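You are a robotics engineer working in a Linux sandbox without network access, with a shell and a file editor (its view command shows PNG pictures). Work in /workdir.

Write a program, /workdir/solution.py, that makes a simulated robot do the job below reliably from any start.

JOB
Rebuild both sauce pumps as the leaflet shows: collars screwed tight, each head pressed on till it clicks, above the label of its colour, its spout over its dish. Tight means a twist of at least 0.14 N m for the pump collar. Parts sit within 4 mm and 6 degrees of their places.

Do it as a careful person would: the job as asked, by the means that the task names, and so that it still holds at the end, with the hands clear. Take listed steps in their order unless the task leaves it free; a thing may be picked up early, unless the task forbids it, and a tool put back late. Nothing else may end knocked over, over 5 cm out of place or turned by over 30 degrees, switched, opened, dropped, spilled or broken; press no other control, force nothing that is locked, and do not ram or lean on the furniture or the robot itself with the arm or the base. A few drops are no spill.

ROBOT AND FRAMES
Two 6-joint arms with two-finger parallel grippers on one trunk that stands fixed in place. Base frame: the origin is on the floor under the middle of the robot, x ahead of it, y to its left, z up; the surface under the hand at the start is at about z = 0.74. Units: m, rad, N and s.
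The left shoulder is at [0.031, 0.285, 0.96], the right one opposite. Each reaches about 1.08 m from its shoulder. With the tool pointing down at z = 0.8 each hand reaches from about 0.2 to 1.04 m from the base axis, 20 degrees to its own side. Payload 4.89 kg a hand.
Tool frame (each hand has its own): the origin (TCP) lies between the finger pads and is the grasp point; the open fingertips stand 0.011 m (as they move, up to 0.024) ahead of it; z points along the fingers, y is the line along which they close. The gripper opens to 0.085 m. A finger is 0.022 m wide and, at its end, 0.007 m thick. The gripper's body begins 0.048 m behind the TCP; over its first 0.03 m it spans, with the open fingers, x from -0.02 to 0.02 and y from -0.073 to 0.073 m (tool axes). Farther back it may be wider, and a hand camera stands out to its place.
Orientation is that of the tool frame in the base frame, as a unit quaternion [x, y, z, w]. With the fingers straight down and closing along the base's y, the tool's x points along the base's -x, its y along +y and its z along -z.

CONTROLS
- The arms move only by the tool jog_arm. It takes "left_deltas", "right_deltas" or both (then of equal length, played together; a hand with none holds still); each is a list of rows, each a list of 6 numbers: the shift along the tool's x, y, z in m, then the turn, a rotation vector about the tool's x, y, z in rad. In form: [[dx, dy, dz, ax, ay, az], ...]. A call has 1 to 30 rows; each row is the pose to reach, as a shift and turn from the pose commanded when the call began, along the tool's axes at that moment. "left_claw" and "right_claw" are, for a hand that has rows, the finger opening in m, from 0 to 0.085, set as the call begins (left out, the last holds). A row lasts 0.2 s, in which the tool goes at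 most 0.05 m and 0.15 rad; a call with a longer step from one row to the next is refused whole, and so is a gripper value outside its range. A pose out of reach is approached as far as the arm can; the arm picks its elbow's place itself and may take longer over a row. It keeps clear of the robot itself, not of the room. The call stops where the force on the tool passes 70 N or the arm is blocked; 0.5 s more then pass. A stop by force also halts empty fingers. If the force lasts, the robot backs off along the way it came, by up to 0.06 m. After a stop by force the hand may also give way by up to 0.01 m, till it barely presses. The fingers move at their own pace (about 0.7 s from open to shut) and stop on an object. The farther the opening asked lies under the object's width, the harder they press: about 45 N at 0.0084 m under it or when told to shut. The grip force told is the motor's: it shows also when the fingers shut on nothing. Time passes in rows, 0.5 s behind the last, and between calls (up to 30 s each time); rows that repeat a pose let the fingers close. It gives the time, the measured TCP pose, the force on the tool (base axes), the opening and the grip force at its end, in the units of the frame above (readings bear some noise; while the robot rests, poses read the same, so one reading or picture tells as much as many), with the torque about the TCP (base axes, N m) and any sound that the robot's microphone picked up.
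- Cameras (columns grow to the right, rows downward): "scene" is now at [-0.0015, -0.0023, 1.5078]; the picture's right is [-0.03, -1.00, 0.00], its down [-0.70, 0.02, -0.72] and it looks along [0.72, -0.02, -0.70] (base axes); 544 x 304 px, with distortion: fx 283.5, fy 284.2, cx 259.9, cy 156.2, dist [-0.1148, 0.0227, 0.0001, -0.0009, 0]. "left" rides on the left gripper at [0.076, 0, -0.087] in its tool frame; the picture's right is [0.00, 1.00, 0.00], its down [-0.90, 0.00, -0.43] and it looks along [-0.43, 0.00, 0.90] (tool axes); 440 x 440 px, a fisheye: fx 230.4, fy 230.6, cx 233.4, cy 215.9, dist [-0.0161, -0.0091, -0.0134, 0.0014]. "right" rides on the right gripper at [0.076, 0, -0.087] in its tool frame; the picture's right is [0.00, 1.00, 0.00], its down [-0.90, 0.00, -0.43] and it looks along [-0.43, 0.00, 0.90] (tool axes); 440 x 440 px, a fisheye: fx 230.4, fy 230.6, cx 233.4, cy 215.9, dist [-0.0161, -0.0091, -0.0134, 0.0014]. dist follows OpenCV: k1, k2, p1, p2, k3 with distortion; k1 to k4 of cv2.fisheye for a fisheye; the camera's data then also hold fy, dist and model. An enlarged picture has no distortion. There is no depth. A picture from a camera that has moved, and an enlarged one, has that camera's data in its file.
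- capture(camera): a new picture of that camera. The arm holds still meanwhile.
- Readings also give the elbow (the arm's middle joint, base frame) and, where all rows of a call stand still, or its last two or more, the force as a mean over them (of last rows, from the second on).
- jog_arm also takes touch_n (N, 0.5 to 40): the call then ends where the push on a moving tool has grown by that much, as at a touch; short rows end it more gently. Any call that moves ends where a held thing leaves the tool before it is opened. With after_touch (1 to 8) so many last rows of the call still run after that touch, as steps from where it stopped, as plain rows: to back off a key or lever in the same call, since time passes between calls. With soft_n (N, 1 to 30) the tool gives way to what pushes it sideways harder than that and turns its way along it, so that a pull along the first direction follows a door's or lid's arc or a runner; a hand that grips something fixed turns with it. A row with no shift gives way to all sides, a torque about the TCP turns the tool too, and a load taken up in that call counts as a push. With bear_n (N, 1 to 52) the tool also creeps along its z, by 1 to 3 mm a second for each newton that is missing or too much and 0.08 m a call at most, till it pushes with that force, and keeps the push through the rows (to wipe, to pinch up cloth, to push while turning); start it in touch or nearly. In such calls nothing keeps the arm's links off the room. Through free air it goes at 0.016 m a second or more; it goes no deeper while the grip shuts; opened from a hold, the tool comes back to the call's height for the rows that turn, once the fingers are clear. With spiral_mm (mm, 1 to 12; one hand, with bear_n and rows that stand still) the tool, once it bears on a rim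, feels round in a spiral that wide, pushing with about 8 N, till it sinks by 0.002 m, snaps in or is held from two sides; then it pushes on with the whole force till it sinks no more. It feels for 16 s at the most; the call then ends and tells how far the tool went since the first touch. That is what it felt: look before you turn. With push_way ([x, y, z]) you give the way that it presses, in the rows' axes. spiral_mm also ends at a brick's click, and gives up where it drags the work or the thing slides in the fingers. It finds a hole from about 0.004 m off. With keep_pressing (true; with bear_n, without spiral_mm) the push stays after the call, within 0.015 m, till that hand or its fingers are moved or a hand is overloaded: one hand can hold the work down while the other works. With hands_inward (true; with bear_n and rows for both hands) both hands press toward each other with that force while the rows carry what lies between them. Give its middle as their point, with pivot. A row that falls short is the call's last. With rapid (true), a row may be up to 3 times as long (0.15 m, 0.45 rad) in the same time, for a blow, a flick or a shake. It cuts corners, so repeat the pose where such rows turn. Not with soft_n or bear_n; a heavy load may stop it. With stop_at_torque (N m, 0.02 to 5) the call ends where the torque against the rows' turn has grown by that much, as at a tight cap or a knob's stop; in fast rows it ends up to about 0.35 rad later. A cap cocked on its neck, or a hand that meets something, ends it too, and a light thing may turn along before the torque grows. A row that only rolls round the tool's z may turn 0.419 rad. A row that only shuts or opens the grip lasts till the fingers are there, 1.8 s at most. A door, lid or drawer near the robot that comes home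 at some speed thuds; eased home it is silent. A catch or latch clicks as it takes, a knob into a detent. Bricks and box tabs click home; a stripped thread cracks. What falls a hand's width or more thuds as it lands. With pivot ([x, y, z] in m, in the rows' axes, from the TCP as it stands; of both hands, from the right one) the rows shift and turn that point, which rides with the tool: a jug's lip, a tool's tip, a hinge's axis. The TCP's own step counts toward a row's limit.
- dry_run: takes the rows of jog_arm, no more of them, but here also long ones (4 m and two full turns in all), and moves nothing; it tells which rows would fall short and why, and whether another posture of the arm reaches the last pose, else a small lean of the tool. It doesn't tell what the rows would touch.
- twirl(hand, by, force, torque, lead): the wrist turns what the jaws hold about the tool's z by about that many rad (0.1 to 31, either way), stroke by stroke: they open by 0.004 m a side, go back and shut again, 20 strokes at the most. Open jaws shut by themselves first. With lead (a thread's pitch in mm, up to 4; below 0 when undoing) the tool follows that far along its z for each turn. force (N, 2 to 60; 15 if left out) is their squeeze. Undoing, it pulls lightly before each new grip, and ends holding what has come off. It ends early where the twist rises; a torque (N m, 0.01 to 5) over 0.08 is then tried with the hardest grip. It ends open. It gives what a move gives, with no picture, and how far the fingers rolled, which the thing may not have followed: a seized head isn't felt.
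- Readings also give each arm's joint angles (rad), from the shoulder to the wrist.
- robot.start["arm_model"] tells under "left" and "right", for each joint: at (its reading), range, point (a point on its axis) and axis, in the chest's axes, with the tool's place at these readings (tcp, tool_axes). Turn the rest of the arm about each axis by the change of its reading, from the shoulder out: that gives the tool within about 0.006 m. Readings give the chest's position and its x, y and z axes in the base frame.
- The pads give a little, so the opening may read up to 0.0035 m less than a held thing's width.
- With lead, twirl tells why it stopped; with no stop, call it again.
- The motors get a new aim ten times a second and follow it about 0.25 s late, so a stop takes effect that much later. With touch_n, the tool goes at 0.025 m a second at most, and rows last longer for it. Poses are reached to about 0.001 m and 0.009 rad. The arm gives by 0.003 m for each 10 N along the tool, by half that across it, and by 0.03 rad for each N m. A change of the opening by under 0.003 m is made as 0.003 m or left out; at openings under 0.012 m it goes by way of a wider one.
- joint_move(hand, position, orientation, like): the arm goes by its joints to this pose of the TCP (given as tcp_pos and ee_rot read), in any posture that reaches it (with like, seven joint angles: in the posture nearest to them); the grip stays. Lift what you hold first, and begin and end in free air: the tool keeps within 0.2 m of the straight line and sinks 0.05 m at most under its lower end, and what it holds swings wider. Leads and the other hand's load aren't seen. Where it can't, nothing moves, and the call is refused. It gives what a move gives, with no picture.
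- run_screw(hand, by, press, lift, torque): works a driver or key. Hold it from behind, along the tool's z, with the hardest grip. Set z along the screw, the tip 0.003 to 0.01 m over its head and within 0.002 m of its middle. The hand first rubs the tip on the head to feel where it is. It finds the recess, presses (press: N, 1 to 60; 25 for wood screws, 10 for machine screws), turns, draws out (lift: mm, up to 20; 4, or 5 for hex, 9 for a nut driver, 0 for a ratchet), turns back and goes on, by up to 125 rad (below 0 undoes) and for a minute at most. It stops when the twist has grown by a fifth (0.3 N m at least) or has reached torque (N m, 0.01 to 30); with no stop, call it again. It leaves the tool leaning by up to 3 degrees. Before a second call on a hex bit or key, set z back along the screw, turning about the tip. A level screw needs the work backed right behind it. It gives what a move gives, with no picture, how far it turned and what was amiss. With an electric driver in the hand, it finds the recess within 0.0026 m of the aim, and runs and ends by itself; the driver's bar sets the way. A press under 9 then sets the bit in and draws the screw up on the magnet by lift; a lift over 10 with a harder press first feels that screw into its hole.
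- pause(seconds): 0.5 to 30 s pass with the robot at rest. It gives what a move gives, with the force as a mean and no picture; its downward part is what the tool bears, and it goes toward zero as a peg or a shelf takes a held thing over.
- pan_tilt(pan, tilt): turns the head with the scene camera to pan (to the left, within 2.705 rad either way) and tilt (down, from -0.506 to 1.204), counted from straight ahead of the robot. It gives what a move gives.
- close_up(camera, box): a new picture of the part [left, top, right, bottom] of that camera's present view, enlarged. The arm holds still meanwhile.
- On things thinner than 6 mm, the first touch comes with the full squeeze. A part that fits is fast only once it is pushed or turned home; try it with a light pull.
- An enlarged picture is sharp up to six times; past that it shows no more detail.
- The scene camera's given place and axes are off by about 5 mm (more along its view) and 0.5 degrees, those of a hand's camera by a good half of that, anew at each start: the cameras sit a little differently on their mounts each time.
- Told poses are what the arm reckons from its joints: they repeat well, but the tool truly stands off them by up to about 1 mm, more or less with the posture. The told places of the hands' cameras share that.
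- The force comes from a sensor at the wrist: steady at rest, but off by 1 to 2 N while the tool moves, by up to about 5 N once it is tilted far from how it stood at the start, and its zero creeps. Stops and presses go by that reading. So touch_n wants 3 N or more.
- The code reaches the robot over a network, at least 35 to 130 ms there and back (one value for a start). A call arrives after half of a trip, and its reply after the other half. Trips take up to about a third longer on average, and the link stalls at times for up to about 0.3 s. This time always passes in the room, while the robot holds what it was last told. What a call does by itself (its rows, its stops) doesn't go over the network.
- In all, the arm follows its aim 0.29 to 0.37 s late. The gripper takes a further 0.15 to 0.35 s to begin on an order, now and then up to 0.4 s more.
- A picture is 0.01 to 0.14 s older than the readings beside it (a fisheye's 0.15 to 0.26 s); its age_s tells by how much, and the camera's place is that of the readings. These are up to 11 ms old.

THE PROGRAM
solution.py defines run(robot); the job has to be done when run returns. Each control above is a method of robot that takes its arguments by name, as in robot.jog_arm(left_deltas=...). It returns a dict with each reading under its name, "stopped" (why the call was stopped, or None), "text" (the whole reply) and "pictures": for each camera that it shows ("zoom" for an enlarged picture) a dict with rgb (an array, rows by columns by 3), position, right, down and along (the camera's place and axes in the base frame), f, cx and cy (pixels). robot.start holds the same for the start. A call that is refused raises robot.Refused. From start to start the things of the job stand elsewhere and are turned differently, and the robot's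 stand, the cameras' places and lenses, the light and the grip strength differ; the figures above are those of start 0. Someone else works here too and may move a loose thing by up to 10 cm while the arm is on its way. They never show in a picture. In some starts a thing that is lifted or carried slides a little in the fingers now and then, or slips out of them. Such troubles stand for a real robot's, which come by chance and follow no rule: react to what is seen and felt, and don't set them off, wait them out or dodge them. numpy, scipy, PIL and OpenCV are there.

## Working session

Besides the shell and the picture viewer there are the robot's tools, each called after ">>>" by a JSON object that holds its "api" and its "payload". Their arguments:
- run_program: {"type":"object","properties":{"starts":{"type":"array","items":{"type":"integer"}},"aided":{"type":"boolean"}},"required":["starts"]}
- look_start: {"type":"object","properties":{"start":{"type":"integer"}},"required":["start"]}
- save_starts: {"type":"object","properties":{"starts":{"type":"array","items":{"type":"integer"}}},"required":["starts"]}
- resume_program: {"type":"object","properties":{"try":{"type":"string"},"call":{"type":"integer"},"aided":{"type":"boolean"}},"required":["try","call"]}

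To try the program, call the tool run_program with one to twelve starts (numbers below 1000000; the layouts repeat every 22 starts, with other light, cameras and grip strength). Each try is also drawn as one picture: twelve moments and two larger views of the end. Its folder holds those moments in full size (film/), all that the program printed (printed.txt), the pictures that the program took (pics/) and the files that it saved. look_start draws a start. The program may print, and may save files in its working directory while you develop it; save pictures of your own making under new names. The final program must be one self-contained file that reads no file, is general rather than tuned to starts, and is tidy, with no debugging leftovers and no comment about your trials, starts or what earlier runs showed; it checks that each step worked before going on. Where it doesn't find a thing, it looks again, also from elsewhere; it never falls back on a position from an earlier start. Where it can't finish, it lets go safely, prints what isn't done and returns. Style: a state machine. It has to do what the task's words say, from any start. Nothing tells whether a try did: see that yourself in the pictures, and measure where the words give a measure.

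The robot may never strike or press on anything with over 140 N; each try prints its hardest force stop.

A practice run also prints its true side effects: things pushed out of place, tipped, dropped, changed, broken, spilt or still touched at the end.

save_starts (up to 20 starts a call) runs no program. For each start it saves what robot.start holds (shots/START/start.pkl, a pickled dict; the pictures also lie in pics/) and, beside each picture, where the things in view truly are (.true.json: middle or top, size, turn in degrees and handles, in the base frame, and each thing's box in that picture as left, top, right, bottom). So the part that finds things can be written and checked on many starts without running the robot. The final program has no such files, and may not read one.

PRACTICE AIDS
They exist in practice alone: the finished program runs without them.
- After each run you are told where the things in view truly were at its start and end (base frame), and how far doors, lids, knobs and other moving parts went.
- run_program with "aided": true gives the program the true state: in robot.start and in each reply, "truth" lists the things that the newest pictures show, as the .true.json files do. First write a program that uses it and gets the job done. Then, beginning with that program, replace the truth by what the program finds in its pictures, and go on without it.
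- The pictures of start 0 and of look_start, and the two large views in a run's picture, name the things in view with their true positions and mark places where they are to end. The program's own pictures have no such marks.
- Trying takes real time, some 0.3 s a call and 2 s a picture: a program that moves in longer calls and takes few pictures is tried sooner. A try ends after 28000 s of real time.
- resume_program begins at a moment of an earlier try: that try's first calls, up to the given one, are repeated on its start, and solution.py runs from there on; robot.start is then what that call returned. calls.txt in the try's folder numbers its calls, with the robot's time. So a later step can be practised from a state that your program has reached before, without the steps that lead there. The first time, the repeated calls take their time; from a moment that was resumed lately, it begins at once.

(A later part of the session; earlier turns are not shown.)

>>> {"api": "run_program", "payload": {"starts": [5,6,7,17,115,4], "aided": true}}

```text
start 5: the program ran to its end; ended at 1024 s after 471 calls; force stops 0; side effects: none; picture: runs/040_start5/film.png
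truly, at the start (base frame, m): twin pump stand middle [0.828, 0.036, 0.792], turned -97.0 degrees; pump lid middle [0.86, 0.28, 0.753], turned -89.0 degrees; pump barrel middle [0.948, 0.421, 0.801], turned 97.0 degrees; pump spring middle [0.689, 0.295, 0.765], turned 103.0 degrees; pump piston middle [0.82, 0.533, 0.749], turned -3.0 degrees; drip dish middle [0.637, 0.124, 0.748], turned 142.0 degrees; pump lid middle [1.02, -0.244, 0.753], turned -74.0 degrees; pump barrel middle [0.77, -0.13, 0.801], turned 10.0 degrees; pump spring middle [0.842, -0.247, 0.773], turned -58.0 degrees; pump piston middle [0.624, -0.229, 0.785], turned -27.0 degrees; drip dish middle [0.761, -0.219, 0.748], turned 34.0 degrees; pump collar middle [0.743, 0.233, 0.748], turned -162.0 degrees; cream pump head middle [0.631, 0.392, 0.763], turned -21.0 degrees; pump collar middle [0.647, -0.008, 0.748], turned 41.0 degrees; red pump head middle [0.719, -0.251, 0.771], turned -100.0 degrees
truly, at the end (base frame, m): twin pump stand middle [0.801, 0.029, 0.792], turned -95.0 degrees; pump lid middle [0.842, 0.081, 0.851], turned 84.0 degrees; pump barrel middle [0.842, 0.081, 0.822], turned 84.0 degrees; pump spring middle [0.841, 0.08, 0.81], turned 167.0 degrees; pump piston middle [0.832, -0.029, 0.879], turned -77.0 degrees; drip dish middle [0.741, 0.09, 0.76], turned -43.0 degrees; pump lid middle [0.832, -0.03, 0.851], turned -96.0 degrees; pump barrel middle [0.832, -0.03, 0.822], turned -8.0 degrees; pump spring middle [0.832, -0.029, 0.81], turned -5.0 degrees; pump piston middle [0.843, 0.08, 0.879], turned -49.0 degrees; drip dish middle [0.73, -0.02, 0.76], turned -62.0 degrees; pump collar middle [0.842, 0.081, 0.879], turned -4.0 degrees; cream pump head middle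 [0.802, 0.084, 0.934], turned -95.0 degrees; pump collar middle [0.832, -0.03, 0.879], turned -132.0 degrees; red pump head middle [0.789, -0.026, 0.93], turned -95.0 degrees
Both pumps are rebuilt.
cream head is not in fingers.; THUMB
sim 1024 s, real 1340 s, 471 calls, 174 pics

start 6: the program ran to its end; ended at 945 s after 421 calls; force stops 0; side effects: none; picture: runs/040_start6/film.png
truly, at the start (base frame, m): twin pump stand middle [0.843, 0.04, 0.792], turned -95.0 degrees; pump lid middle [0.85, 0.27, 0.753], turned -96.0 degrees; pump barrel middle [0.627, 0.08, 0.801], turned -60.0 degrees; valve ball middle [0.633, 0.179, 0.748], turned -90.0 degrees; pump spring middle [1.077, 0.211, 0.765], turned -66.0 degrees; pump piston middle [0.76, 0.519, 0.784], turned 174.0 degrees; drip dish middle [0.573, 0.256, 0.748], turned 60.0 degrees; pump lid middle [0.962, -0.182, 0.753], turned -6.0 degrees; pump barrel middle [0.626, -0.262, 0.801], turned -27.0 degrees; valve ball middle [0.648, -0.119, 0.748], turned 63.0 degrees; pump spring middle [1.039, -0.344, 0.765], turned 40.0 degrees; pump piston middle [0.934, -0.417, 0.785], turned 172.0 degrees; drip dish middle [0.638, -0.008, 0.748], turned -115.0 degrees; pump collar middle [0.67, 0.285, 0.748], turned -41.0 degrees; cream pump head middle [0.621, 0.399, 0.753], turned -85.0 degrees; pump collar middle [0.86, -0.125, 0.748], turned -162.0 degrees
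truly, at the end (base frame, m): twin pump stand middle [0.799, 0.033, 0.792], turned -94.0 degrees; pump lid middle [0.839, 0.086, 0.851], turned 85.0 degrees; pump barrel middle [0.84, 0.087, 0.822], turned -6.0 degrees; valve ball middle [0.832, -0.025, 0.775], turned -84.0 degrees; pump spring middle [0.84, 0.086, 0.81], turned -102.0 degrees; pump piston middle [0.84, 0.087, 0.879], turned 129.0 degrees; drip dish middle [0.738, 0.094, 0.76], turned -170.0 degrees; pump lid middle [0.831, -0.026, 0.851], turned 85.0 degrees; pump barrel middle [0.832, -0.025, 0.822], turned -6.0 degrees; valve ball middle [0.839, 0.087, 0.775], turned 52.0 degrees; pump spring middle [0.83, -0.024, 0.81], turned 81.0 degrees; pump piston middle [0.831, -0.025, 0.879], turned -149.0 degrees; drip dish middle [0.729, -0.018, 0.76], turned 16.0 degrees; pump collar middle [0.84, 0.087, 0.879], turned 58.0 degrees; cream pump head middle [0.798, 0.09, 0.932], turned -94.0 degrees; pump collar middle [0.832, -0.025, 0.879], turned -31.0 degrees
Both pumps are rebuilt.
THUMB x2
sim 945 s, real 1290 s, 421 calls, 152 pics

start 7: the program ran to its end; ended at 1330 s after 610 calls; force stops 0; side effects: none; picture: runs/040_start7/film.png
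truly, at the start (base frame, m): twin pump stand middle [0.816, -0.016, 0.792], turned -88.0 degrees; pump lid middle [0.94, 0.2, 0.753], turned 1.0 degrees; pump barrel middle [0.632, 0.181, 0.801], turned -83.0 degrees; valve ball middle [0.769, 0.159, 0.748], turned 179.0 degrees; pump spring middle [0.944, 0.333, 0.751], turned -116.0 degrees; pump piston middle [0.992, 0.37, 0.784], turned -123.0 degrees; drip dish middle [0.643, 0.063, 0.748], turned 43.0 degrees; pump lid middle [0.903, -0.219, 0.753], turned -104.0 degrees; pump barrel middle [0.654, -0.339, 0.801], turned -119.0 degrees; pump spring middle [0.606, -0.028, 0.765], turned -54.0 degrees; pump piston middle [0.658, -0.477, 0.785], turned 150.0 degrees; drip dish middle [0.662, -0.183, 0.748], turned -53.0 degrees; pump collar middle [0.757, 0.445, 0.748], turned -155.0 degrees; cream pump head middle [0.754, 0.428, 0.765], turned -54.0 degrees; pump collar middle [0.922, -0.4, 0.748], turned -97.0 degrees; red pump head middle [0.982, -0.322, 0.763], turned 91.0 degrees
truly, at the end (base frame, m): twin pump stand middle [0.807, -0.016, 0.792], turned -89.0 degrees; pump lid middle [0.842, 0.04, 0.851], turned -90.0 degrees; pump barrel middle [0.841, 0.041, 0.822], turned -90.0 degrees; pump spring middle [0.846, -0.071, 0.81], turned 47.0 degrees; pump piston middle [0.841, 0.041, 0.879], turned -53.0 degrees; drip dish middle [0.74, 0.037, 0.76], turned -163.0 degrees; pump lid middle [0.845, -0.072, 0.851], turned -90.0 degrees; pump barrel middle [0.845, -0.071, 0.822], turned -89.0 degrees; pump spring middle [0.841, 0.041, 0.81], turned -60.0 degrees; pump piston middle [0.844, -0.071, 0.879], turned 180.0 degrees; drip dish middle [0.742, -0.075, 0.76], turned 158.0 degrees; pump collar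 middle [0.841, 0.041, 0.879], turned -66.0 degrees; cream pump head middle [0.799, 0.039, 0.933], turned -88.0 degrees; pump collar middle [0.845, -0.071, 0.879], turned 44.0 degrees; red pump head middle [0.802, -0.071, 0.932], turned -89.0 degrees
Both pumps are rebuilt.
dish is not in fingers.; SLIP piston; THUMB x2
sim 1330 s, real 1708 s, 610 calls, 231 pics

start 17: the program ran to its end; ended at 1028 s after 488 calls; force stops 0; side effects: none; picture: runs/040_start17/film.png
truly, at the start (base frame, m): twin pump stand middle [0.852, -0.044, 0.792], turned -93.0 degrees; pump lid middle [0.998, 0.359, 0.753], turned 162.0 degrees; pump barrel middle [0.817, 0.19, 0.801], turned -62.0 degrees; valve ball middle [0.798, 0.4, 0.748], turned -135.0 degrees; pump spring middle [0.829, 0.246, 0.773], turned -65.0 degrees; pump piston middle [0.901, 0.173, 0.784], turned 163.0 degrees; drip dish middle [0.677, -0.021, 0.748], turned -128.0 degrees; pump lid middle [0.832, -0.259, 0.753], turned -90.0 degrees; pump barrel middle [0.961, -0.34, 0.801], turned -113.0 degrees; valve ball middle [0.654, -0.434, 0.748], turned -39.0 degrees; pump spring middle [0.819, -0.347, 0.773], turned -23.0 degrees; pump piston middle [0.68, -0.13, 0.785], turned -30.0 degrees; drip dish middle [0.664, 0.089, 0.748], turned -164.0 degrees; pump collar middle [0.691, 0.209, 0.748], turned -149.0 degrees; cream pump head middle [0.703, 0.35, 0.765], turned 23.0 degrees; pump collar middle [0.943, -0.257, 0.748], turned 135.0 degrees
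truly, at the end (base frame, m): twin pump stand middle [0.806, 0.025, 0.792], turned -95.0 degrees; pump lid middle [0.847, 0.077, 0.851], turned 84.0 degrees; pump barrel middle [0.847, 0.077, 0.822], turned -96.0 degrees; valve ball middle [0.847, 0.077, 0.775], turned -166.0 degrees; pump spring middle [0.847, 0.078, 0.81], turned -114.0 degrees; pump piston middle [0.839, -0.033, 0.879], turned -148.0 degrees; drip dish middle [0.745, 0.086, 0.76], turned -12.0 degrees; pump lid middle [0.838, -0.034, 0.851], turned 84.0 degrees; pump barrel middle [0.839, -0.033, 0.822], turned -96.0 degrees; valve ball middle [0.838, -0.034, 0.775], turned -19.0 degrees; pump spring middle [0.84, -0.034, 0.81], turned -6.0 degrees; pump piston middle [0.847, 0.078, 0.879], turned -29.0 degrees; drip dish middle [0.735, -0.025, 0.76], turned -18.0 degrees; pump collar middle [0.847, 0.077, 0.879], turned -20.0 degrees; cream pump head middle [0.806, 0.08, 0.934], turned -95.0 degrees; pump collar middle [0.839, -0.033, 0.879], turned -6.0 degrees
Both pumps are rebuilt.
lid is not where it was.; THUMB; cream head is not where it was.; cream head sits askew in fingers.
sim 1028 s, real 1397 s, 488 calls, 182 pics

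start 115: the program ran to its end; ended at 1007 s after 457 calls; force stops 0; side effects: none; picture: runs/040_start115/film.png
truly, at the start (base frame, m): twin pump stand middle [0.828, 0.036, 0.792], turned -97.0 degrees; pump lid middle [0.86, 0.28, 0.753], turned -89.0 degrees; pump barrel middle [0.948, 0.421, 0.801], turned 97.0 degrees; valve ball middle [0.983, 0.522, 0.748], turned 175.0 degrees; pump spring middle [0.689, 0.295, 0.765], turned 103.0 degrees; pump piston middle [0.82, 0.533, 0.749], turned -3.0 degrees; drip dish middle [0.637, 0.124, 0.748], turned 142.0 degrees; pump lid middle [1.02, -0.244, 0.753], turned -74.0 degrees; pump barrel middle [0.77, -0.13, 0.801], turned 10.0 degrees; valve ball middle [0.932, -0.382, 0.748], turned 91.0 degrees; pump spring middle [0.842, -0.247, 0.773], turned -58.0 degrees; pump piston middle [0.624, -0.229, 0.785], turned -27.0 degrees; drip dish middle [0.761, -0.219, 0.748], turned 34.0 degrees; pump collar middle [0.743, 0.233, 0.748], turned -162.0 degrees; cream pump head middle [0.631, 0.392, 0.763], turned -21.0 degrees; pump collar middle [0.647, -0.008, 0.748], turned 41.0 degrees
truly, at the end (base frame, m): twin pump stand middle [0.81, 0.019, 0.792], turned -96.0 degrees; pump lid middle [0.852, 0.071, 0.851], turned -97.0 degrees; pump barrel middle [0.853, 0.072, 0.822], turned 83.0 degrees; pump spring middle [0.853, 0.071, 0.81], turned 74.0 degrees; pump piston middle [0.84, -0.041, 0.879], turned -79.0 degrees; drip dish middle [0.75, 0.082, 0.76], turned -75.0 degrees; pump lid middle [0.841, -0.04, 0.851], turned -97.0 degrees; pump barrel middle [0.84, -0.041, 0.822], turned -97.0 degrees; valve ball middle [0.841, -0.041, 0.775], turned 126.0 degrees; pump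 spring middle [0.84, -0.04, 0.81], turned -74.0 degrees; pump piston middle [0.853, 0.073, 0.879], turned -7.0 degrees; drip dish middle [0.739, -0.029, 0.76], turned -78.0 degrees; pump collar middle [0.853, 0.072, 0.879], turned -19.0 degrees; cream pump head middle [0.811, 0.077, 0.933], turned -96.0 degrees; pump collar middle [0.84, -0.041, 0.879], turned 140.0 degrees; red pump head middle [0.8, -0.036, 0.939], turned -96.0 degrees
Both pumps are rebuilt.
lid is not where it was.; THUMB x2
sim 1007 s, real 1363 s, 457 calls, 161 pics

start 4: the program ran to its end; ended at 2363 s after 1067 calls; force stops 0; side effects: twin head garlic on the floor; picture: runs/040_start4/film.png
truly, at the start (base frame, m): twin pump stand middle [0.844, 0.057, 0.792], turned -80.0 degrees; pump lid middle [0.841, 0.271, 0.753], turned -82.0 degrees; pump barrel middle [0.957, 0.333, 0.801], turned 136.0 degrees; valve ball middle [0.598, 0.316, 0.748], turned -103.0 degrees; pump spring middle [0.781, 0.532, 0.765], turned -51.0 degrees; pump piston middle [0.748, 0.411, 0.792], turned -105.0 degrees; drip dish middle [0.647, 0.07, 0.748], turned 92.0 degrees; pump lid middle [0.818, -0.153, 0.753], turned -88.0 degrees; pump barrel middle [0.697, -0.426, 0.801], turned -29.0 degrees; valve ball middle [0.89, -0.243, 0.756], turned -163.0 degrees; pump spring middle [1.052, -0.294, 0.765], turned -110.0 degrees; pump piston middle [0.888, -0.418, 0.785], turned 70.0 degrees; drip dish middle [0.628, -0.021, 0.748], turned -12.0 degrees; pump collar middle [0.67, 0.22, 0.748], turned 45.0 degrees; cream pump head middle [0.677, 0.332, 0.763], turned 21.0 degrees; pump collar middle [0.64, 0.143, 0.748], turned 74.0 degrees
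truly, at the end (base frame, m): twin pump stand middle [0.784, 0.029, 0.792], turned -79.0 degrees; pump lid middle [0.809, 0.091, 0.851], turned 100.0 degrees; pump barrel middle [0.809, 0.09, 0.822], turned -170.0 degrees; valve ball middle [0.809, 0.089, 0.775], turned -128.0 degrees; pump spring middle [0.81, 0.09, 0.81], turned -80.0 degrees; pump piston middle [0.81, 0.09, 0.879], turned -127.0 degrees; drip dish middle [0.709, 0.071, 0.76], turned -107.0 degrees; pump lid middle [0.83, -0.019, 0.851], turned -80.0 degrees; pump barrel middle [0.83, -0.019, 0.822], turned 9.0 degrees; valve ball middle [0.83, -0.02, 0.775], turned 145.0 degrees; pump spring middle [0.831, -0.02, 0.81], turned -87.0 degrees; pump piston middle [0.83, -0.019, 0.879], turned 112.0 degrees; drip dish middle [0.729, -0.039, 0.76], turned -151.0 degrees; pump collar middle [0.809, 0.09, 0.879], turned -158.0 degrees; cream pump head middle [0.264, 0.072, 0.023], turned 46.0 degrees; pump collar middle [0.83, -0.019, 0.879], turned -112.0 degrees
Not done: cream head of the left pump
SLIP cream head; THUMB; cream head is not where it was. x2; there is no way to fit cream head of the; cream head is not where it was. x2; there is no way to fit cream head of the; cream head is not in fingers.; cream head is not where it was.; there is no way to fit cream head of the; cream head is not where it was. x2; there is no way to fit cream head of the; cream head is not where it was.; cream head of left pump comes no nea; cream head is not where it was.
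sim 2363 s, real 3102 s, 1067 calls, 482 pics
```

```bash
cd /workdir; for s in 115 5 6 7 17 4; do echo "== $s"; awk '/^[A-Z]/{st=$1} (st=="PRESS"||st=="THUMB"||st=="TURN") && (/^[A-Z]/||/COCKED|WEAK|TROUBLE/){print} (st=="PRESS"||st=="THUMB") && /#/ && !/claw/{match($0,/\[[^]]*\] F \[[^]]*\]/); printf "   %s %s\n", substr($0,RSTART,RLENGTH), (/snap/?"SNAP":"")}' runs/040_start$s/log.txt | tr -s ' ' | tr '\n' ' ' | sed 's/ \(PRESS\|THUMB\|TURN\)/\n\1/g' | sed 's/(real [0-9]*)//; s/\[[0-9.]* [-0-9.]* \([0-9.]*\)\] F \[\([^]]*\)\]/\1(\2)/g'; echo; done
```

```text
== 115
PRESS 861s    WEAK
PRESS  971.2(-0.6 -0.5 9.5)   971.2(-0.2 -0.3 9.4)   971.2(-0.1 -0.6 4.6) 
THUMB 871s    1041.1(0.4 0.9 0.4)   989.8(0.3 0.1 1.9)   989.5(1.0 -0.4 17.4)   987.2(1.8 0.3 26.1)   985.7(3.4 0.9 37.4)   984.9(2.5 0.5 48.5)   984.4(4.1 1.5 55.0)   984.6(2.4 0.9 28.3)   985.1(2.5 0.6 10.0)   1029.4(0.4 0.4 0.5)   1033.9(0.8 0.3 0.1) 
PRESS 930s    COCKED 5.8 at 184  970.6(0.5 0.3 0.3)   968.4(-1.2 2.3 13.0)   964.0(-2.3 2.8 20.0) SNAP  964.0(-2.3 2.4 20.0)   964.1(-0.1 0.4 6.8) 
TURN 961s  
PRESS 963s    964.4(-0.8 3.1 19.1)   964.3(-0.7 3.3 20.8)   964.6(0.3 2.5 6.1) 
THUMB 973s    1041.4(-0.2 0.5 0.5)   981.5(-0.5 0.0 1.2)   980.9(-0.9 0.4 16.3)   980.6(-0.6 0.4 29.9)   980.6(-0.5 0.2 39.6)   980.5(-0.3 0.0 48.7)   980.4(0.2 0.1 54.8)   980.6(0.1 0.5 29.9)   981.0(0.1 0.4 7.1)   1026.4(-0.4 0.3 0.2)  
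== 5
PRESS 923s    COCKED 7.4 at 311  970.9(0.0 0.9 0.4)   969.6(-1.1 -1.4 15.6)   967.8(-2.9 -2.0 25.7)   966.6(-4.1 -1.9 37.1)   962.0(-4.6 -1.1 40.1) SNAP  962.0(-0.2 1.1 24.6)   962.2(0.6 1.3 5.3) 
PRESS 989s    WEAK
PRESS  970.1(-0.8 0.5 8.3)   969.9(-0.7 0.6 9.1)   969.9(-0.2 0.5 4.6) 
THUMB 998s    1041.3(0.1 0.2 -0.1)   987.1(0.5 0.4 1.5)   985.6(-0.2 0.6 13.8)   979.8(0.5 0.4 22.0) SNAP  979.8(0.4 0.5 21.7)   979.8(0.6 0.6 5.8)   1026.2(0.1 0.3 -0.6)  
== 6
PRESS 822s    WEAK
PRESS  969.6(0.1 1.2 8.7)   968.8(-0.3 1.5 10.1)   968.8(-0.1 1.7 4.5) 
THUMB 832s    1040.9(0.1 1.1 0.5)   988.3(0.3 1.5 1.6)   986.8(-0.6 1.4 14.6)   981.3(-0.2 0.8 21.2) SNAP  981.3(-0.2 1.0 21.9)   981.4(0.4 1.5 7.2)   1027.3(0.2 1.6 -0.3) 
PRESS 908s    WEAK
PRESS  971.6(-0.6 0.1 7.9)   970.6(-0.4 -0.3 9.2)   970.6(-0.1 -0.4 3.6) 
THUMB 918s    1041.0(-0.4 -0.2 0.5)   985.8(-0.4 0.0 1.2)   984.7(-0.6 0.0 15.5)   979.6(-1.3 0.7 22.1) SNAP  979.6(-1.5 0.1 22.1)   979.7(-1.0 -0.2 6.3)   1026.9(-0.2 -0.4 0.1)  
== 7
PRESS 1174s    WEAK
PRESS  968.6(-0.6 0.5 13.7)   967.6(-1.1 0.5 18.9)   967.7(-0.1 0.7 4.9) 
THUMB 1185s    1040.9(0.5 0.3 0.8)   984.3(0.3 -0.5 1.9)   984.0(0.7 -0.6 17.6)   980.5(0.1 0.5 23.9) SNAP  980.5(-0.4 0.5 22.5)   980.4(0.5 -0.7 8.5)   1025.7(0.0 0.6 1.0)   1029.7(0.2 -0.3 0.2) 
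PRESS 1248s    COCKED 6.0 at 266  969.0(-0.2 -0.2 4.6)   967.4(-2.2 0.0 17.8)   962.8(-2.3 -0.1 25.4) SNAP  962.8(-1.4 0.4 24.8)   962.9(0.0 0.3 10.1) 
TURN 1281s  
PRESS 1282s    964.3(-3.1 -1.7 17.7)   964.2(-2.5 -1.4 18.9)   964.3(-1.0 -0.7 5.8) 
THUMB 1293s    1041.5(-1.1 -0.7 0.6)   981.9(-0.6 -0.7 1.3)   981.5(0.3 -0.6 16.8)   981.2(-0.1 -0.9 29.8)   980.8(-0.2 -1.0 38.7)   980.6(0.9 -1.4 48.9)   980.6(0.8 -0.6 54.8)   981.0(1.1 -1.1 29.3)   981.5(1.2 -1.1 8.4)   1025.7(-0.2 -0.5 0.2)   1030.8(-0.9 -0.6 0.0)  
== 17
PRESS 810s    COCKED 7.0 at 167  969.3(0.4 0.0 6.0)   967.5(-0.5 0.7 19.0)   966.2(-0.8 0.6 32.2)   964.6(-1.4 1.0 42.1)   954.5(-2.8 -1.3 36.6) SNAP  954.3(-1.8 -0.2 28.5)   954.5(1.0 0.3 10.5) 
TURN 847s  
PRESS 849s    963.0(-0.2 0.7 17.6)   962.7(-0.4 1.3 22.4)   963.0(0.6 0.5 8.3) 
THUMB 860s    1040.7(0.4 0.8 1.7)   981.2(-0.1 0.6 2.3)   981.0(-0.3 0.6 18.0)   980.6(-0.4 -0.2 30.6)   980.5(-1.0 -0.5 40.1)   980.6(-1.8 -0.9 49.6)   980.5(-2.2 -1.5 57.5)   980.7(0.0 0.3 29.0)   980.6(0.3 0.2 9.9)   1025.5(0.5 0.8 1.4)   1029.9(0.6 0.5 0.7) 
PRESS 1009s    COCKED 5.8 at 7  972.7(0.8 0.2 0.0)   969.1(0.6 0.5 13.4)   964.1(1.2 0.3 20.3) SNAP  964.1(0.9 0.0 20.0)   964.3(1.3 0.4 3.5)  
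== 4
PRESS 959s    WEAK
PRESS  967.9(-2.4 0.1 12.5)   966.9(-3.1 -0.3 18.4)   966.9(0.2 0.6 5.9) 
THUMB 969s    1042.3(0.5 0.1 1.5)   986.6(-0.2 -0.3 1.6)   986.3(-0.1 -0.2 16.4)   984.9(1.1 0.6 27.3)   980.8(0.4 0.3 35.1) SNAP  980.9(0.6 0.2 24.2)   981.1(0.5 0.5 7.8)   1026.6(-0.4 0.2 0.2)  
```

```bash
cd /workdir && n=$(grep -n "^PRESS" runs/040_start115/log.txt | head -1 | cut -d: -f1); sed -n "$((n-3)),$((n+62))p" runs/040_start115/log.txt | cut -c1-175
```

```text
    fit441 piston [374, 377] m0.61 n58 d [0.0 0.0 0.2] [0.1 -0.5 -0.0] at [841.2 -39.5 95.2] err[-0.2 0.5 0.7] yaw -21.0/-79.0 tilt 0.5/0
INSERT 858s (real 1073) 
      #378 861s jog_a r n9 {'touch_n': 6.0} [838.6 -38.6 971.2] F [0.1 -0.1 1.0] T [0.06 -0.08 0.00] w39.5/36 row 9 (right hand): F changed by as much as was asked; the comman
PRESS 861s (real 1082) 
  WEAK PRESS
      #379 862s jog_a r n4  [838.5 -38.6 971.2] F [-0.6 -0.5 9.5] T [0.03 0.00 0.00] w39.5/36  
      #380 863s jog_a r n2  [838.5 -38.5 971.2] F [-0.2 -0.3 9.4] T [-0.01 0.02 0.00] w39.5/36  
      #381 865s jog_a r n3  [838.6 -38.5 971.2] F [-0.1 -0.6 4.6] T [0.08 -0.04 0.00] w39.5/36  
RELEASE 865s (real 1094) 
      #382 866s jog_a r n1 {'right_claw': 0.052000000000000005} [838.7 -38.5 971.2] F [-0.1 0.1 0.8] T [0.00 0.00 0.00] w52.1/0  
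      #383 868s jog_a r n4  [830.5 -35.5 1018.6] F [-0.4 -0.1 0.4] T [0.02 -0.05 -0.02] w52.4/0  
INSPECT 868s (real 1099) 
    fit442 red head [384] m0.58 n117 d [-0.4 -0.4 0.1] [-0.3 0.4 -0.0] at [840.5 -39.9 177.5] 
    fit443 red head [384] m0.57 n117 d [0.7 3.9 -0.5] [-0.5 -0.2 -6.2] at [840.9 -40.1 177.4] 
    fit444 red head [384] m0.57 n117 d [-0.7 -4.9 0.1] [-0.1 0.5 6.3] at [840.5 -39.9 177.5] 
      #385 871s jog_a r n8  [820.8 -146.3 1100.3] F [0.6 1.9 0.7] T [-0.27 0.08 0.02] w52.1/0  
    fit445 red head [384, 386] m0.60 n225 d [-0.2 -0.6 -0.4] [-0.6 -0.8 0.3] at [840.8 -39.9 178.0] 
    fit446 red head [384, 386] m0.60 n225 d [0.5 4.0 -0.4] [-0.5 -0.8 -6.0] at [840.7 -39.9 178.0] 
    fit447 red head [384, 386] m0.60 n225 d [-0.4 -5.1 -0.3] [-0.5 -0.7 6.6] at [840.8 -39.9 178.0] 
THUMB 871s (real 1103) 
      #387 872s jog_a r n1 {'right_claw': 0.0} [821.0 -146.3 1099.9] F [0.7 1.6 0.6] T [-0.21 0.10 0.05] w0.0/30  
      #388 876s jog_a r n14  [839.8 -40.6 1041.1] F [0.4 0.9 0.4] T [-0.11 0.05 -0.02] w0.0/30  
      #389 879s jog_a r n12 {'touch_n': 6.0} [847.4 -37.1 989.8] F [0.3 0.1 1.9] T [-0.01 0.08 0.00] w0.0/30 row 7 (right hand): F changed by as much as was asked; the command
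      #390 881s jog_a r n6  [847.2 -37.3 989.5] F [1.0 -0.4 17.4] T [-0.02 0.22 0.02] w0.0/32  
      #391 883s jog_a r n6  [848.6 -36.9 987.2] F [1.8 0.3 26.1] T [-0.08 0.22 0.01] w0.0/31  
      #392 885s jog_a r n6  [850.0 -36.1 985.7] F [3.4 0.9 37.4] T [-0.12 0.18 -0.01] w0.0/32  
      #393 886s jog_a r n5  [850.5 -35.9 984.9] F [2.5 0.5 48.5] T [-0.08 0.18 0.00] w0.0/32  
      #394 888s jog_a r n4  [851.2 -36.3 984.4] F [4.1 1.5 55.0] T [-0.10 0.26 -0.01] w0.0/32  
      #395 891s jog_a r n10  [849.6 -36.4 984.6] F [2.4 0.9 28.3] T [-0.08 0.12 0.00] w0.0/32  
      #396 893s jog_a r n8  [848.2 -36.6 985.1] F [2.5 0.6 10.0] T [-0.01 0.09 -0.01] w0.0/32  
      #397 894s jog_a r n4  [839.4 -40.6 1029.4] F [0.4 0.4 0.5] T [-0.05 0.05 -0.03] w0.0/30  
      #398 896s jog_a r n3  [840.5 -40.5 1033.9] F [0.8 0.3 0.1] T [-0.03 0.10 -0.01] w0.0/30  
      #399 897s jog_a r n1 {'right_claw': 0.085} [840.5 -40.4 1033.9] F [0.5 0.0 0.2] T [0.00 0.07 0.01] w85.1/0  
INSPECT 897s (real 1169) 
    fit448 red head [400] m0.53 n114 d [1.3 0.9 3.4] [-2.0 3.0 -0.4] at [842.0 -39.4 171.4] 
    fit449 red head [400] m0.30 n115 d [2.0 2.5 2.6] [-2.4 2.2 -2.9] at [842.5 -39.6 171.2] 
    fit450 red head [400] m0.51 n114 d [1.3 -3.6 3.1] [-1.8 2.7 5.7] at [842.3 -39.3 171.2] 
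      #401 901s jog_a r n13  [770.7 -33.3 1107.9] F [0.6 0.4 0.2] T [-0.04 0.08 -0.03] w85.1/0  
    fit451 red head [400, 402] m0.44 n227 d [0.4 0.5 4.2] [-1.9 3.2 -0.5] at [841.1 -39.7 172.0] 
    fit452 red head [400, 402] m0.46 n231 d [0.5 4.6 4.8] [-2.7 4.1 -6.6] at [840.4 -40.1 172.2] 
    fit453 red head [400, 402] m0.42 n225 d [1.2 -3.7 3.0] [-1.7 1.9 5.4] at [842.1 -39.7 171.6] 
CHOOSE 901s (real 1173) 
APPROACH 901s (real 1173) cream head left pitch -10 at [648 433 742] -> cream head of the left pump [851 72 917] cost 0.44
      #403 902s jog_a l n1 {'left_claw': 0.052000000000000005} [450.1 619.8 1120.3] F [0.3 0.0 -0.3] T [0.00 0.07 0.01] w51.7/0  
      #404 907s jog_a r n18  [449.3 -619.3 1117.2] F [0.3 0.2 1.2] T [-0.02 0.05 -0.01] w85.1/0  
      #405 910s jog_a l n11  [633.0 431.2 844.0] F [-0.6 0.3 0.6] T [-0.05 -0.06 0.00] w51.7/0  
    fit454 cream head [406] m0.49 n118 d [-2.0 -1.3 -0.1] [-0.7 2.9 0.8] at [644.9 431.5 0.6] err[-0.5 0.1 0.6] yaw -20.7/-21.0 tilt 1.2/0
    fit455 cream head [406] m0.33 n119 d [-4.1 -0.4 -0.1] [-0.5 3.2 -1.8] at [644.6 431.7 0.6] err[1.9 -0.7 0.4] yaw -17.0/-21.0 tilt 1.6/0
    fit456 cream head [406] m0.48 n118 d [2.0 -2.9 0.2] [-1.1 3.0 6.8] at [644.7 431.3 0.6] err[-0.8 0.1 1.0] yaw -21.0/-21.0 tilt 1.3/0
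GRIP 910s (real 1179) 
      #407 914s jog_a l n14 {'touch_n': 6.0} [643.8 432.2 794.0] F [-0.6 0.1 0.4] T [-0.01 -0.05 0.01] w51.7/0  
      #408 915s jog_a l n1 {'left_claw': 0.03} [643.8 432.1 794.1] F [-0.6 -0.1 1.0] T [-0.01 -0.09 0.01] w39.1/34  
      #409 917s jog_a l n4  [672.9 431.1 829.1] F [-0.4 0.1 -0.3] T [-0.01 -0.06 -0.01] w39.1/34  
CARRY 917s (real 1186) 
      #410 925s jog_a l n28  [819.0 74.1 998.5] F [0.5 0.3 -0.4] T [-0.03 0.08 -0.02] w39.1/34  
    fit457 piston [411] m0.56 n48 d [-1.1 1.4 -0.0] [-0.5 -0.1 -0.0] at [852.7 70.8 95.0] err[0.5 -0.9 0.5] yaw 23.9/-7.0 tilt 0.5/0
    fit458 cream head [412] m0.40 n87 d [0.4 0.0 0.4] [0.0 -0.0 -0.6] at [819.3 71.7 204.9] err[-0.5 0.7 -0.0] yaw -95.4/-96.0 tilt 0.2/1
    fit459 cream head [412] m0.30 n88 d [0.5 -0.0 0.4] [0.0 -0.0 1.9] at [819.6 71.7 205.0] err[-0.5 -2.0 -0.4] yaw -91.6/-96.0 tilt 0.4/1
    fit460 cream head [412] m0.28 n87 d [0.4 0.0 0.4] [0.1 -0.0 -0.5] at [819.4 71.6 205.0] err[0.3 5.3 -0.0] yaw -101.9/-96.0 tilt 0.2/1
    fit461 cream head [412] m0.37 n88 d [0.4 0.0 0.5] [0.0 -0.4 -0.6] at [819.4 71.4 204.8] err[-0.4 0.6 -0.2] yaw -95.4/-96.0 tilt 0.5/1
    fit462 cream head [412] m0.33 n87 d [0.4 -0.1 0.7] [-0.0 -0.6 4.6] at [820.0 71.2 204.7] err[-0.3 -0.4 -1.1] yaw -94.3/-96.0 tilt 1.1/1
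    fit463 cream head [412] m0.36 n88 d [0.3 0.1 0.7] [0.0 -0.8 -5.4] at [819.0 70.9 204.7] err[-0.4 1.5 0.1] yaw -97.0/-96.0 tilt 1.3/1
    fit464 cream head [412] m0.41 n88 d [0.5 0.0 0.5] [0.0 -0.7 -0.6] at [819.4 71.3 204.8] err[-0.4 0.6 -0.3] yaw -95.4/-96.0 tilt 0.8/1
    fit465 cream head [412] m0.30 n87 d [0.3 -0.0 0.9] [-0.0 -0.8 4.6] at [820.0 71.0 204.5] err[-0.3 -0.6 -1.2] yaw -94.2/-96.0 tilt 1.3/1
    fit466 cream head [412] m0.37 n88 d [0.3 0.1 0.8] [0.0 -0.9 -5.4] at [819.0 70.7 204.6] err[-0.4 1.3 -0.1] yaw -97.0/-96.0 tilt 1.4/1
    fit467 cream head [412] m0.28 n90 d [-6.0 -0.0 -6.2] [0.1 0.0 -1.1] at [820.0 66.6 197.6] err[0.2 -4.8 -7.3] yaw -94.9/-96.0 tilt 0.2/1
```

```bash
cd /workdir && n=$(grep -n "held thing" runs/040_start4/log.txt | head -1 | cut -d: -f1); sed -n "$((n-12)),\$p" runs/040_start4/log.txt | grep -E "^[A-Z]|found|SETBACK|thud|touch_n|fit.*cream" | grep -v "^CHOOSE\|^RECOVER" | awk '/fit.*cream/{k=$4 $5 $6; if(k==last) next; last=k} {print}' | cut -c1-200 | head -120
```

```text
APPROACH 825s (real 1039) cream head left pitch 0 at [663 373 741] -> cream head of the left pump [809 91 918] cost 0.06
    fit410 cream head [373] m0.40 n109 d [-1.6 -0.4 0.3] [-0.3 -0.1 -1.3] at [662.4 372.8 1.0] err[0.7 1.3 0.3] yaw 21.2/21.0 tilt 0.9/0
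    fit411 cream head [373] m0.30 n109 d [-3.5 -1.1 0.2] [-0.2 -0.0 -4.1] at [662.4 372.8 1.0] err[3.1 2.3 0.3] yaw 24.7/21.0 tilt 1.0/0
    fit412 cream head [373] m0.33 n110 d [0.3 -0.1 0.7] [-1.4 0.8 2.3] at [661.7 372.0 1.0] err[-1.4 0.3 0.9] yaw 18.5/21.0 tilt 1.3/0
GRIP 834s (real 1045) 
      #374 838s jog_a l n12 {'touch_n': 6.0} [662.7 371.7 795.0] F [1.0 1.0 0.9] T [-0.14 0.13 0.02] w53.6/0  
CARRY 841s (real 1050) 
  ?? SETBACK the left arm was stopped: stopped in row 10 (left hand): the held thing left the tool; the commanded pose is now the measured one.
SURVEY 849s (real 1059) 
  found: red head [817 -292 771] 0.51 FALSE; cream head [645 256 763] 0.53 lying | true: valve ball [809 89 775] tilt 159; valve ball [830 -20 775] tilt 18; cream pump head [644 256 763] tilt 180
APPROACH 900s (real 1138) red head right pitch -10 at [818 -334 748] -> red head of the right pump [830 -19 918] cost 0.43
GRIP 939s (real 1160) 
      #421 943s jog_a r n13 {'touch_n': 6.0} [819.3 -331.6 800.3] F [0.1 0.4 1.2] T [-0.04 -0.02 0.02] w52.6/0  
CARRY 946s (real 1165) 
AIM 954s (real 1177) 
INSERT 956s (real 1185) 
      #429 959s jog_a r n9 {'touch_n': 6.0} [828.9 -18.0 970.2] F [0.3 0.1 1.4] T [-0.03 0.08 -0.01] w39.6/33 row 9 (right hand): F changed by as much as was asked; the commanded p 
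PRESS 959s (real 1193) 
RELEASE 964s (real 1212) 
INSPECT 967s (real 1217) 
THUMB 969s (real 1221) 
      #440 978s jog_a r n13 {'touch_n': 6.0} [837.8 -16.4 986.6] F [-0.2 -0.3 1.6] T [0.02 0.00 0.01] w0.0/22 row 10 (right hand): F changed by as much as was asked; the commanded  
INSPECT 991s (real 1266) 
APPROACH 995s (real 1276) cream head left pitch -126 at [617 287 787] -> None [673 220 835] cost 4.48
    fit454 cream head [453] m0.47 n137 d [-1.2 0.3 1.0] [-1.7 -0.4 -0.2] at [616.0 288.5 46.8] err[-0.3 0.6 1.2] yaw -138.6/-139.0 tilt 179.2/180
    fit455 cream head [453] m0.48 n137 d [2.0 3.4 0.8] [-1.6 -0.2 5.9] at [616.1 288.4 46.8] err[-0.3 0.5 1.1] yaw -138.8/-139.0 tilt 179.2/180
    fit456 cream head [453] m0.46 n138 d [-4.5 -2.0 0.6] [0.1 -1.0 -6.0] at [615.5 287.5 47.1] err[-0.2 0.6 0.9] yaw -138.1/-139.0 tilt 178.9/180
    fit457 cream head [453] m0.49 n137 d [-1.4 1.1 1.8] [-1.8 -0.8 -0.1] at [615.7 288.7 47.4] err[-0.4 0.9 2.0] yaw -138.5/-139.0 tilt 179.0/180
    fit459 cream head [453] m0.37 n137 d [-4.5 -1.4 1.5] [-1.7 -0.7 -5.6] at [615.8 288.6 47.2] err[0.1 1.2 1.7] yaw -137.7/-139.0 tilt 179.1/180
    fit460 cream head [453] m0.21 n98 d [-1.8 1.8 -0.6] [-4.6 -2.6 -1.8] at [616.3 290.0 -3.5] err[-1.7 3.4 -0.4] yaw 39.8/-139.0 tilt 4.3/180
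    fit461 cream head [453] m0.17 n99 d [-1.7 1.7 -0.4] [-4.4 -3.4 -2.3] at [616.7 290.2 -3.6] err[1.5 6.3 -0.3] yaw 45.5/-139.0 tilt 4.6/180
    fit462 cream head [453] m0.21 n98 d [2.1 4.0 -0.7] [-5.6 -3.3 5.1] at [616.5 288.7 -4.4] err[-1.5 2.7 -0.5] yaw 40.3/-139.0 tilt 5.5/180
    fit463 cream head [453, 455] m0.41 n275 d [-0.6 -0.0 0.2] [-1.5 -0.9 -0.2] at [616.2 288.1 45.9] err[0.1 0.3 0.5] yaw -138.6/-139.0 tilt 179.2/180
    fit464 cream head [453, 455] m0.43 n275 d [2.7 3.3 0.2] [-1.5 -0.9 6.2] at [616.2 288.0 45.9] err[0.1 0.3 0.4] yaw -138.6/-139.0 tilt 179.3/180
    fit466 cream head [453, 455] m0.42 n274 d [-0.9 0.6 0.2] [-1.5 -0.9 -0.1] at [616.2 288.1 45.8] err[0.2 0.3 0.4] yaw -138.6/-139.0 tilt 179.2/180
    fit468 cream head [453, 455] m0.43 n275 d [-4.6 -2.3 0.2] [-1.5 -0.9 -6.4] at [616.1 288.0 45.9] err[0.1 0.3 0.5] yaw -138.5/-139.0 tilt 179.2/180
    fit469 cream head [453, 455] m0.14 n209 d [-0.5 -3.1 0.7] [2.9 0.3 5.6] at [613.6 281.4 3.4] err[0.7 -4.5 0.9] yaw 47.1/-139.0 tilt 3.9/180
    fit470 cream head [453, 455] m0.12 n210 d [-2.7 -6.2 0.1] [2.6 -1.4 -1.5] at [615.1 281.9 1.9] err[1.1 -4.4 0.6] yaw 46.3/-139.0 tilt 3.6/180
    fit471 cream head [453, 455] m0.11 n210 d [3.0 1.2 0.1] [-0.3 0.1 9.4] at [615.1 283.6 0.9] err[0.9 -2.4 0.3] yaw 44.7/-139.0 tilt 0.8/180
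GRIP 1016s (real 1289) 
      #457 1020s jog_a l n12 {'touch_n': 6.0} [610.5 297.5 762.7] F [-1.8 0.2 1.3] T [0.11 -0.04 0.21] w51.5/0  
CARRY 1022s (real 1294) 
AIM 1022s (real 1294) 
    fit472 cream head [461] m0.39 n123 d [-0.0 0.0 -0.2] [-0.0 -0.0 -0.1] at [672.9 220.6 117.5] err[1.2 0.6 0.8] yaw 86.2/86.0 tilt 74.2/74
    fit473 cream head [461] m0.42 n123 d [0.1 -0.0 -0.4] [-0.0 -0.4 -0.1] at [672.7 220.5 117.3] err[1.2 0.6 0.8] yaw 86.1/86.0 tilt 73.8/74
    fit474 cream head [461] m0.43 n123 d [1.2 -0.0 -1.4] [-0.1 -0.0 -0.2] at [671.3 220.4 117.2] err[-0.4 0.5 0.6] yaw 86.3/86.0 tilt 74.2/74
    fit475 cream head [461] m0.09 n131 d [4.4 -0.2 3.3] [0.1 -1.9 -4.9] at [673.8 217.3 95.9] err[3.7 -3.0 -18.9] yaw 88.4/86.0 tilt 72.4/74
INSERT 1029s (real 1302) 
      #462 1032s jog_a l n10 {'touch_n': 6.0} [691.3 219.9 852.3] F [-0.2 -0.5 1.8] T [-0.02 0.07 0.05] w39.6/30 row 10 (left hand): F changed by as much as was asked; the commanded p 
RELEASE 1032s (real 1305) 
      #464 1035s jog_a l n4  [652.1 219.9 882.9] F [-0.6 -0.1 1.0] T [0.01 0.07 -0.01] w51.8/0  ['heard: thud, thud']
SURVEY 1035s (real 1307) 
  found: cream head [1016 -101 757] 0.34 FALSE | true: valve ball [809 89 775] tilt 159; valve ball [830 -20 775] tilt 18; cream pump head [260 48 39] tilt 163 MISSED
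APPROACH 1083s (real 1424) cream head right pitch -90 at [992 -143 753] -> None [773 -166 752] cost 5.21
    fit476 cream head [504] m0.11 n131 d [-4.8 0.7 -1.1] [0.4 -1.0 2.4] at [988.8 -143.0 11.3] err[751.0 -148.9 717.3] yaw 174.6/73.0 tilt 74.7/163
    fit477 cream head [504] m0.13 n121 d [-1.1 0.9 -4.7] [0.4 -1.7 2.3] at [992.8 -142.7 7.4] err[755.0 -148.6 713.7] yaw 174.9/73.0 tilt 73.9/163
    fit478 cream head [504, 506] m0.12 n229 d [-1.0 0.0 -4.1] [-2.9 -0.1 -2.5] at [989.4 -140.9 11.0] err[755.1 -148.6 714.3] yaw 157.5/73.0 tilt 75.4/163
    fit479 cream head [504, 506] m0.14 n224 d [0.5 0.9 -5.6] [-2.9 -3.9 -2.2] at [991.3 -141.0 7.9] err[756.6 -148.5 712.8] yaw 162.0/73.0 tilt 71.6/163
    fit480 cream head [506] m0.15 n103 d [0.1 0.6 -0.4] [-0.5 -1.8 -2.6] at [990.0 -140.9 12.3] err[755.7 -148.7 718.1] yaw 167.3/73.0 tilt 73.8/163
    fit481 cream head [506] m0.16 n106 d [0.0 0.9 -0.1] [1.4 -9.2 -1.4] at [992.2 -141.1 8.1] err[756.1 -148.6 718.3] yaw 176.2/73.0 tilt 66.5/163
    fit482 cream head [504, 506, 508] m0.13 n321 d [-0.4 0.2 -4.7] [-3.3 -0.0 -3.1] at [989.6 -140.4 10.7] err[755.7 -148.4 713.7] yaw 155.5/73.0 tilt 75.4/163
    fit484 cream head [508] m0.12 n104 d [-4.2 0.9 -0.4] [0.7 -0.3 -6.1] at [983.6 -139.2 12.0] err[751.8 -148.8 718.0] yaw 167.2/73.0 tilt 75.3/163
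    fit485 cream head [508] m0.17 n110 d [-0.6 -0.3 -0.3] [-1.3 -24.9 -0.8] at [994.8 -142.9 3.9] err[755.5 -149.8 718.1] yaw 173.7/73.0 tilt 50.6/163
  ?? SETBACK the cream head is not where it was.
SURVEY 1134s (real 1462) 
  found: cream head [887 393 757] 0.36 FALSE | true: valve ball [809 89 775] tilt 159; valve ball [830 -20 775] tilt 18; cream pump head [260 50 39] tilt 163 MISSED
APPROACH 1185s (real 1544) cream head left pitch 40 at [908 435 752] -> None [710 205 740] cost 2.87
    fit486 cream head [549] m0.04 n64 d [0.0 0.0 0.0] [-0.6 -0.0 0.4] at [908.1 435.7 11.5] err[626.7 343.1 718.0] yaw -1.8/71.0 tilt 74.6/163
    fit487 cream head [549] m0.03 n63 d [0.0 1.3 0.1] [-1.4 1.7 -0.5] at [908.6 436.3 10.3] err[626.8 344.2 718.0] yaw 0.3/71.0 tilt 72.9/163
    fit488 cream head [549, 551] m0.05 n153 d [1.2 3.9 -1.2] [-1.0 3.3 -1.7] at [911.3 438.8 8.7] err[628.8 347.1 716.7] yaw -2.1/71.0 tilt 71.3/163
    fit489 cream head [549, 551] m0.07 n147 d [1.2 3.4 -0.5] [-0.9 7.8 -0.5] at [909.0 438.5 7.8] err[627.9 346.4 717.4] yaw -1.2/71.0 tilt 66.9/163
    fit490 cream head [551] m0.11 n95 d [0.5 3.7 0.5] [1.4 4.0 -1.0] at [910.3 438.4 11.8] err[628.3 346.2 718.4] yaw -8.5/71.0 tilt 70.7/163
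    fit491 cream head [551] m0.11 n100 d [1.0 3.3 0.4] [0.9 7.7 0.1] at [908.4 438.8 10.1] err[627.7 346.3 718.3] yaw -5.1/71.0 tilt 67.0/163
    fit492 cream head [549, 551, 553] m0.05 n255 d [1.2 2.8 -1.1] [-0.9 3.3 -1.7] at [911.3 437.7 8.8] err[628.8 346.0 716.8] yaw -2.5/71.0 tilt 71.3/163
    fit494 cream head [553] m0.05 n102 d [1.0 -1.8 -0.0] [0.1 4.0 -1.6] at [911.2 433.0 10.4] err[628.8 341.1 717.9] yaw -5.3/71.0 tilt 70.6/163
    fit495 cream head [553] m0.19 n103 d [1.6 11.9 -0.5] [-1.8 10.3 -0.7] at [909.1 446.7 6.3] err[628.3 354.8 717.5] yaw 0.5/71.0 tilt 64.3/163
  ?? SETBACK the cream head is not where it was.
SURVEY 1223s (real 1574) 
  found: cream head [1024 -101 758] 0.34 FALSE | true: valve ball [809 89 775] tilt 159; valve ball [830 -20 775] tilt 18; cream pump head [260 52 39] tilt 164 MISSED
MAKE_ROOM 1273s (real 1687) 
  !! TROUBLE Trouble('there is no way to fit the cream head of the left pump')
SURVEY 1273s (real 1687) 
  found: cream head [1015 -113 757] 0.34 FALSE | true: valve ball [809 89 775] tilt 159; valve ball [830 -20 775] tilt 18; cream pump head [261 54 38] tilt 164 MISSED
APPROACH 1356s (real 1821) cream head right pitch -90 at [992 -155 750] -> None [772 -166 751] cost 4.49
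    fit496 cream head [630] m0.16 n115 d [-3.3 3.4 -0.8] [-1.3 -1.4 2.0] at [990.2 -152.3 9.9] err[750.0 -163.6 718.5] yaw 179.7/66.0 tilt 72.2/164
    fit497 cream head [630] m0.16 n114 d [0.2 4.0 -4.3] [-1.2 -3.6 -0.2] at [992.9 -151.3 5.4] err[753.9 -163.4 715.0] yaw 178.1/66.0 tilt 69.9/164
    fit498 cream head [630, 632] m0.10 n211 d [1.9 2.8 -4.9] [-3.9 -2.4 -3.1] at [991.6 -150.3 7.0] err[754.9 -163.4 714.3] yaw 167.6/66.0 tilt 71.0/164
    fit499 cream head [630, 632] m0.07 n216 d [1.6 3.7 -5.1] [-5.9 -12.6 -3.7] at [992.9 -150.8 4.4] err[755.3 -163.7 714.2] yaw 167.2/66.0 tilt 60.8/164
    fit500 cream head [632] m0.13 n103 d [2.0 2.8 0.0] [-0.9 -2.8 -3.6] at [991.3 -150.7 9.7] err[754.9 -164.3 719.3] yaw 175.7/66.0 tilt 70.7/164
    fit501 cream head [632] m0.14 n107 d [1.0 3.2 0.0] [0.2 -11.3 -4.3] at [992.1 -150.2 5.5] err[754.7 -164.2 719.3] yaw 178.2/66.0 tilt 62.3/164
    fit502 cream head [630, 632, 634] m0.09 n295 d [1.8 2.9 -4.9] [-4.1 -2.0 -3.3] at [991.5 -150.0 7.3] err[755.0 -163.2 714.3] yaw 166.6/66.0 tilt 71.4/164
    fit504 cream head [634] m0.15 n86 d [2.5 2.6 -0.3] [-0.1 0.4 0.1] at [995.0 -152.6 10.2] err[756.3 -164.7 719.0] yaw -178.1/66.0 tilt 73.9/164
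    fit505 cream head [634] m0.14 n97 d [0.7 4.2 -1.0] [7.4 -15.1 -1.6] at [995.2 -148.7 -1.7] err[754.4 -163.2 718.3] yaw -167.5/66.0 tilt 58.8/164
  ?? SETBACK the cream head is not where it was.
SURVEY 1405s (real 1860) 
  found: cream head [878 -316 776] 0.34 FALSE | true: valve ball [809 89 775] tilt 159; valve ball [830 -20 775] tilt 18; cream pump head [262 57 38] tilt 165 MISSED
APPROACH 1457s (real 1960) cream head right pitch 30 at [899 -273 771] -> None [725 -170 740] cost 1.31
    fit506 cream head [676] m0.03 n63 d [0.4 -0.4 0.4] [2.4 1.3 -0.1] at [900.0 -274.3 33.2] err[616.5 -374.0 739.1] yaw -14.8/63.0 tilt 74.3/165
    fit507 cream head [676] m0.07 n65 d [0.6 -0.7 4.8] [-1.9 -1.5 1.5] at [898.8 -273.7 35.4] err[616.3 -373.7 743.5] yaw 2.0/63.0 tilt 76.9/165
    fit508 cream head [676, 678] m0.07 n184 d [5.3 -5.6 0.7] [1.4 0.9 0.2] at [904.5 -279.1 32.9] err[621.2 -378.9 739.4] yaw -11.4/63.0 tilt 74.7/165
    fit509 cream head [676, 678] m0.10 n185 d [5.1 -3.8 1.0] [2.7 -0.9 0.8] at [903.8 -276.7 34.8] err[620.9 -376.7 739.7] yaw -17.2/63.0 tilt 76.5/165
    fit510 cream head [678] m0.11 n120 d [6.0 -3.2 -0.0] [-0.3 -1.2 -1.0] at [905.7 -276.9 31.7] err[621.4 -376.1 738.6] yaw -7.3/63.0 tilt 76.7/165
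    fit511 cream head [678] m0.10 n120 d [4.8 -4.8 0.1] [1.7 -3.8 0.8] at [903.5 -277.8 34.3] err[620.5 -377.8 738.8] yaw -17.2/63.0 tilt 79.4/165
    fit512 cream head [676, 678, 680] m0.07 n299 d [5.3 -0.7 0.4] [1.7 0.5 -0.2] at [904.7 -274.5 33.0] err[621.2 -374.1 739.1] yaw -13.2/63.0 tilt 75.0/165
    fit514 cream head [680] m0.20 n111 d [2.3 7.8 0.8] [-1.5 6.5 -1.1] at [903.4 -265.8 28.6] err[619.8 -364.8 739.4] yaw -1.9/63.0 tilt 69.0/165
    fit515 cream head [680] m0.18 n119 d [3.3 2.2 2.2] [4.8 -6.8 0.6] at [902.2 -270.8 39.8] err[619.1 -370.8 740.9] yaw -39.6/63.0 tilt 82.6/165
  ?? SETBACK the cream head is not where it was.
SURVEY 1505s (real 1999) 
  found: cream head [1016 49 758] 0.35 FALSE | true: valve ball [809 89 775] tilt 159; valve ball [830 -20 775] tilt 18; cream pump head [263 60 37] tilt 166 MISSED
MAKE_ROOM 1555s (real 2106) 
  !! TROUBLE Trouble('there is no way to fit the cream head of the left pump')
SURVEY 1555s (real 2106) 
  found: cream head [1012 -105 762] 0.32 FALSE | true: valve ball [809 89 775] tilt 159; valve ball [830 -20 775] tilt 18; cream pump head [264 64 35] tilt 167 MISSED
APPROACH 1639s (real 2240) cream head right pitch -30 at [1013 -148 740] -> cream head of the left pump [809 91 918] cost 1.10
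    fit516 cream head [758] m0.21 n114 d [-6.2 -0.8 -1.1] [-1.3 -4.6 -1.2] at [1005.8 -148.4 -0.2] err[739.9 -177.5 738.0] yaw 178.8/46.0 tilt 7.9/180
    fit517 cream head [758] m0.25 n114 d [-5.0 0.8 0.1] [1.5 -2.2 -4.7] at [1004.6 -146.7 -1.2] err[737.4 -176.9 738.8] yaw -178.5/46.0 tilt 5.2/180
    fit518 cream head [758] m0.15 n113 d [-2.8 -3.0 0.4] [-3.6 -0.1 -0.4] at [1009.9 -150.4 2.9] err[749.7 -179.0 739.8] yaw 173.4/46.0 tilt 5.5/180
    fit519 cream head [758] m0.22 n113 d [-3.7 -1.3 -4.5] [-3.6 -1.8 -6.4] at [1005.2 -150.1 -1.9] err[744.2 -178.6 734.7] yaw 173.8/46.0 tilt 6.7/180
    fit520 cream head [758] m0.24 n114 d [-5.4 0.3 0.0] [1.6 -1.9 -5.2] at [1004.6 -146.6 -1.3] err[737.9 -176.8 738.8] yaw -179.0/46.0 tilt 4.9/180
    fit521 cream head [758] m0.20 n110 d [-5.3 -2.1 -7.1] [-6.7 -0.7 -4.4] at [1004.6 -151.9 -2.1] err[747.2 -179.9 732.5] yaw 169.7/46.0 tilt 8.5/180
```

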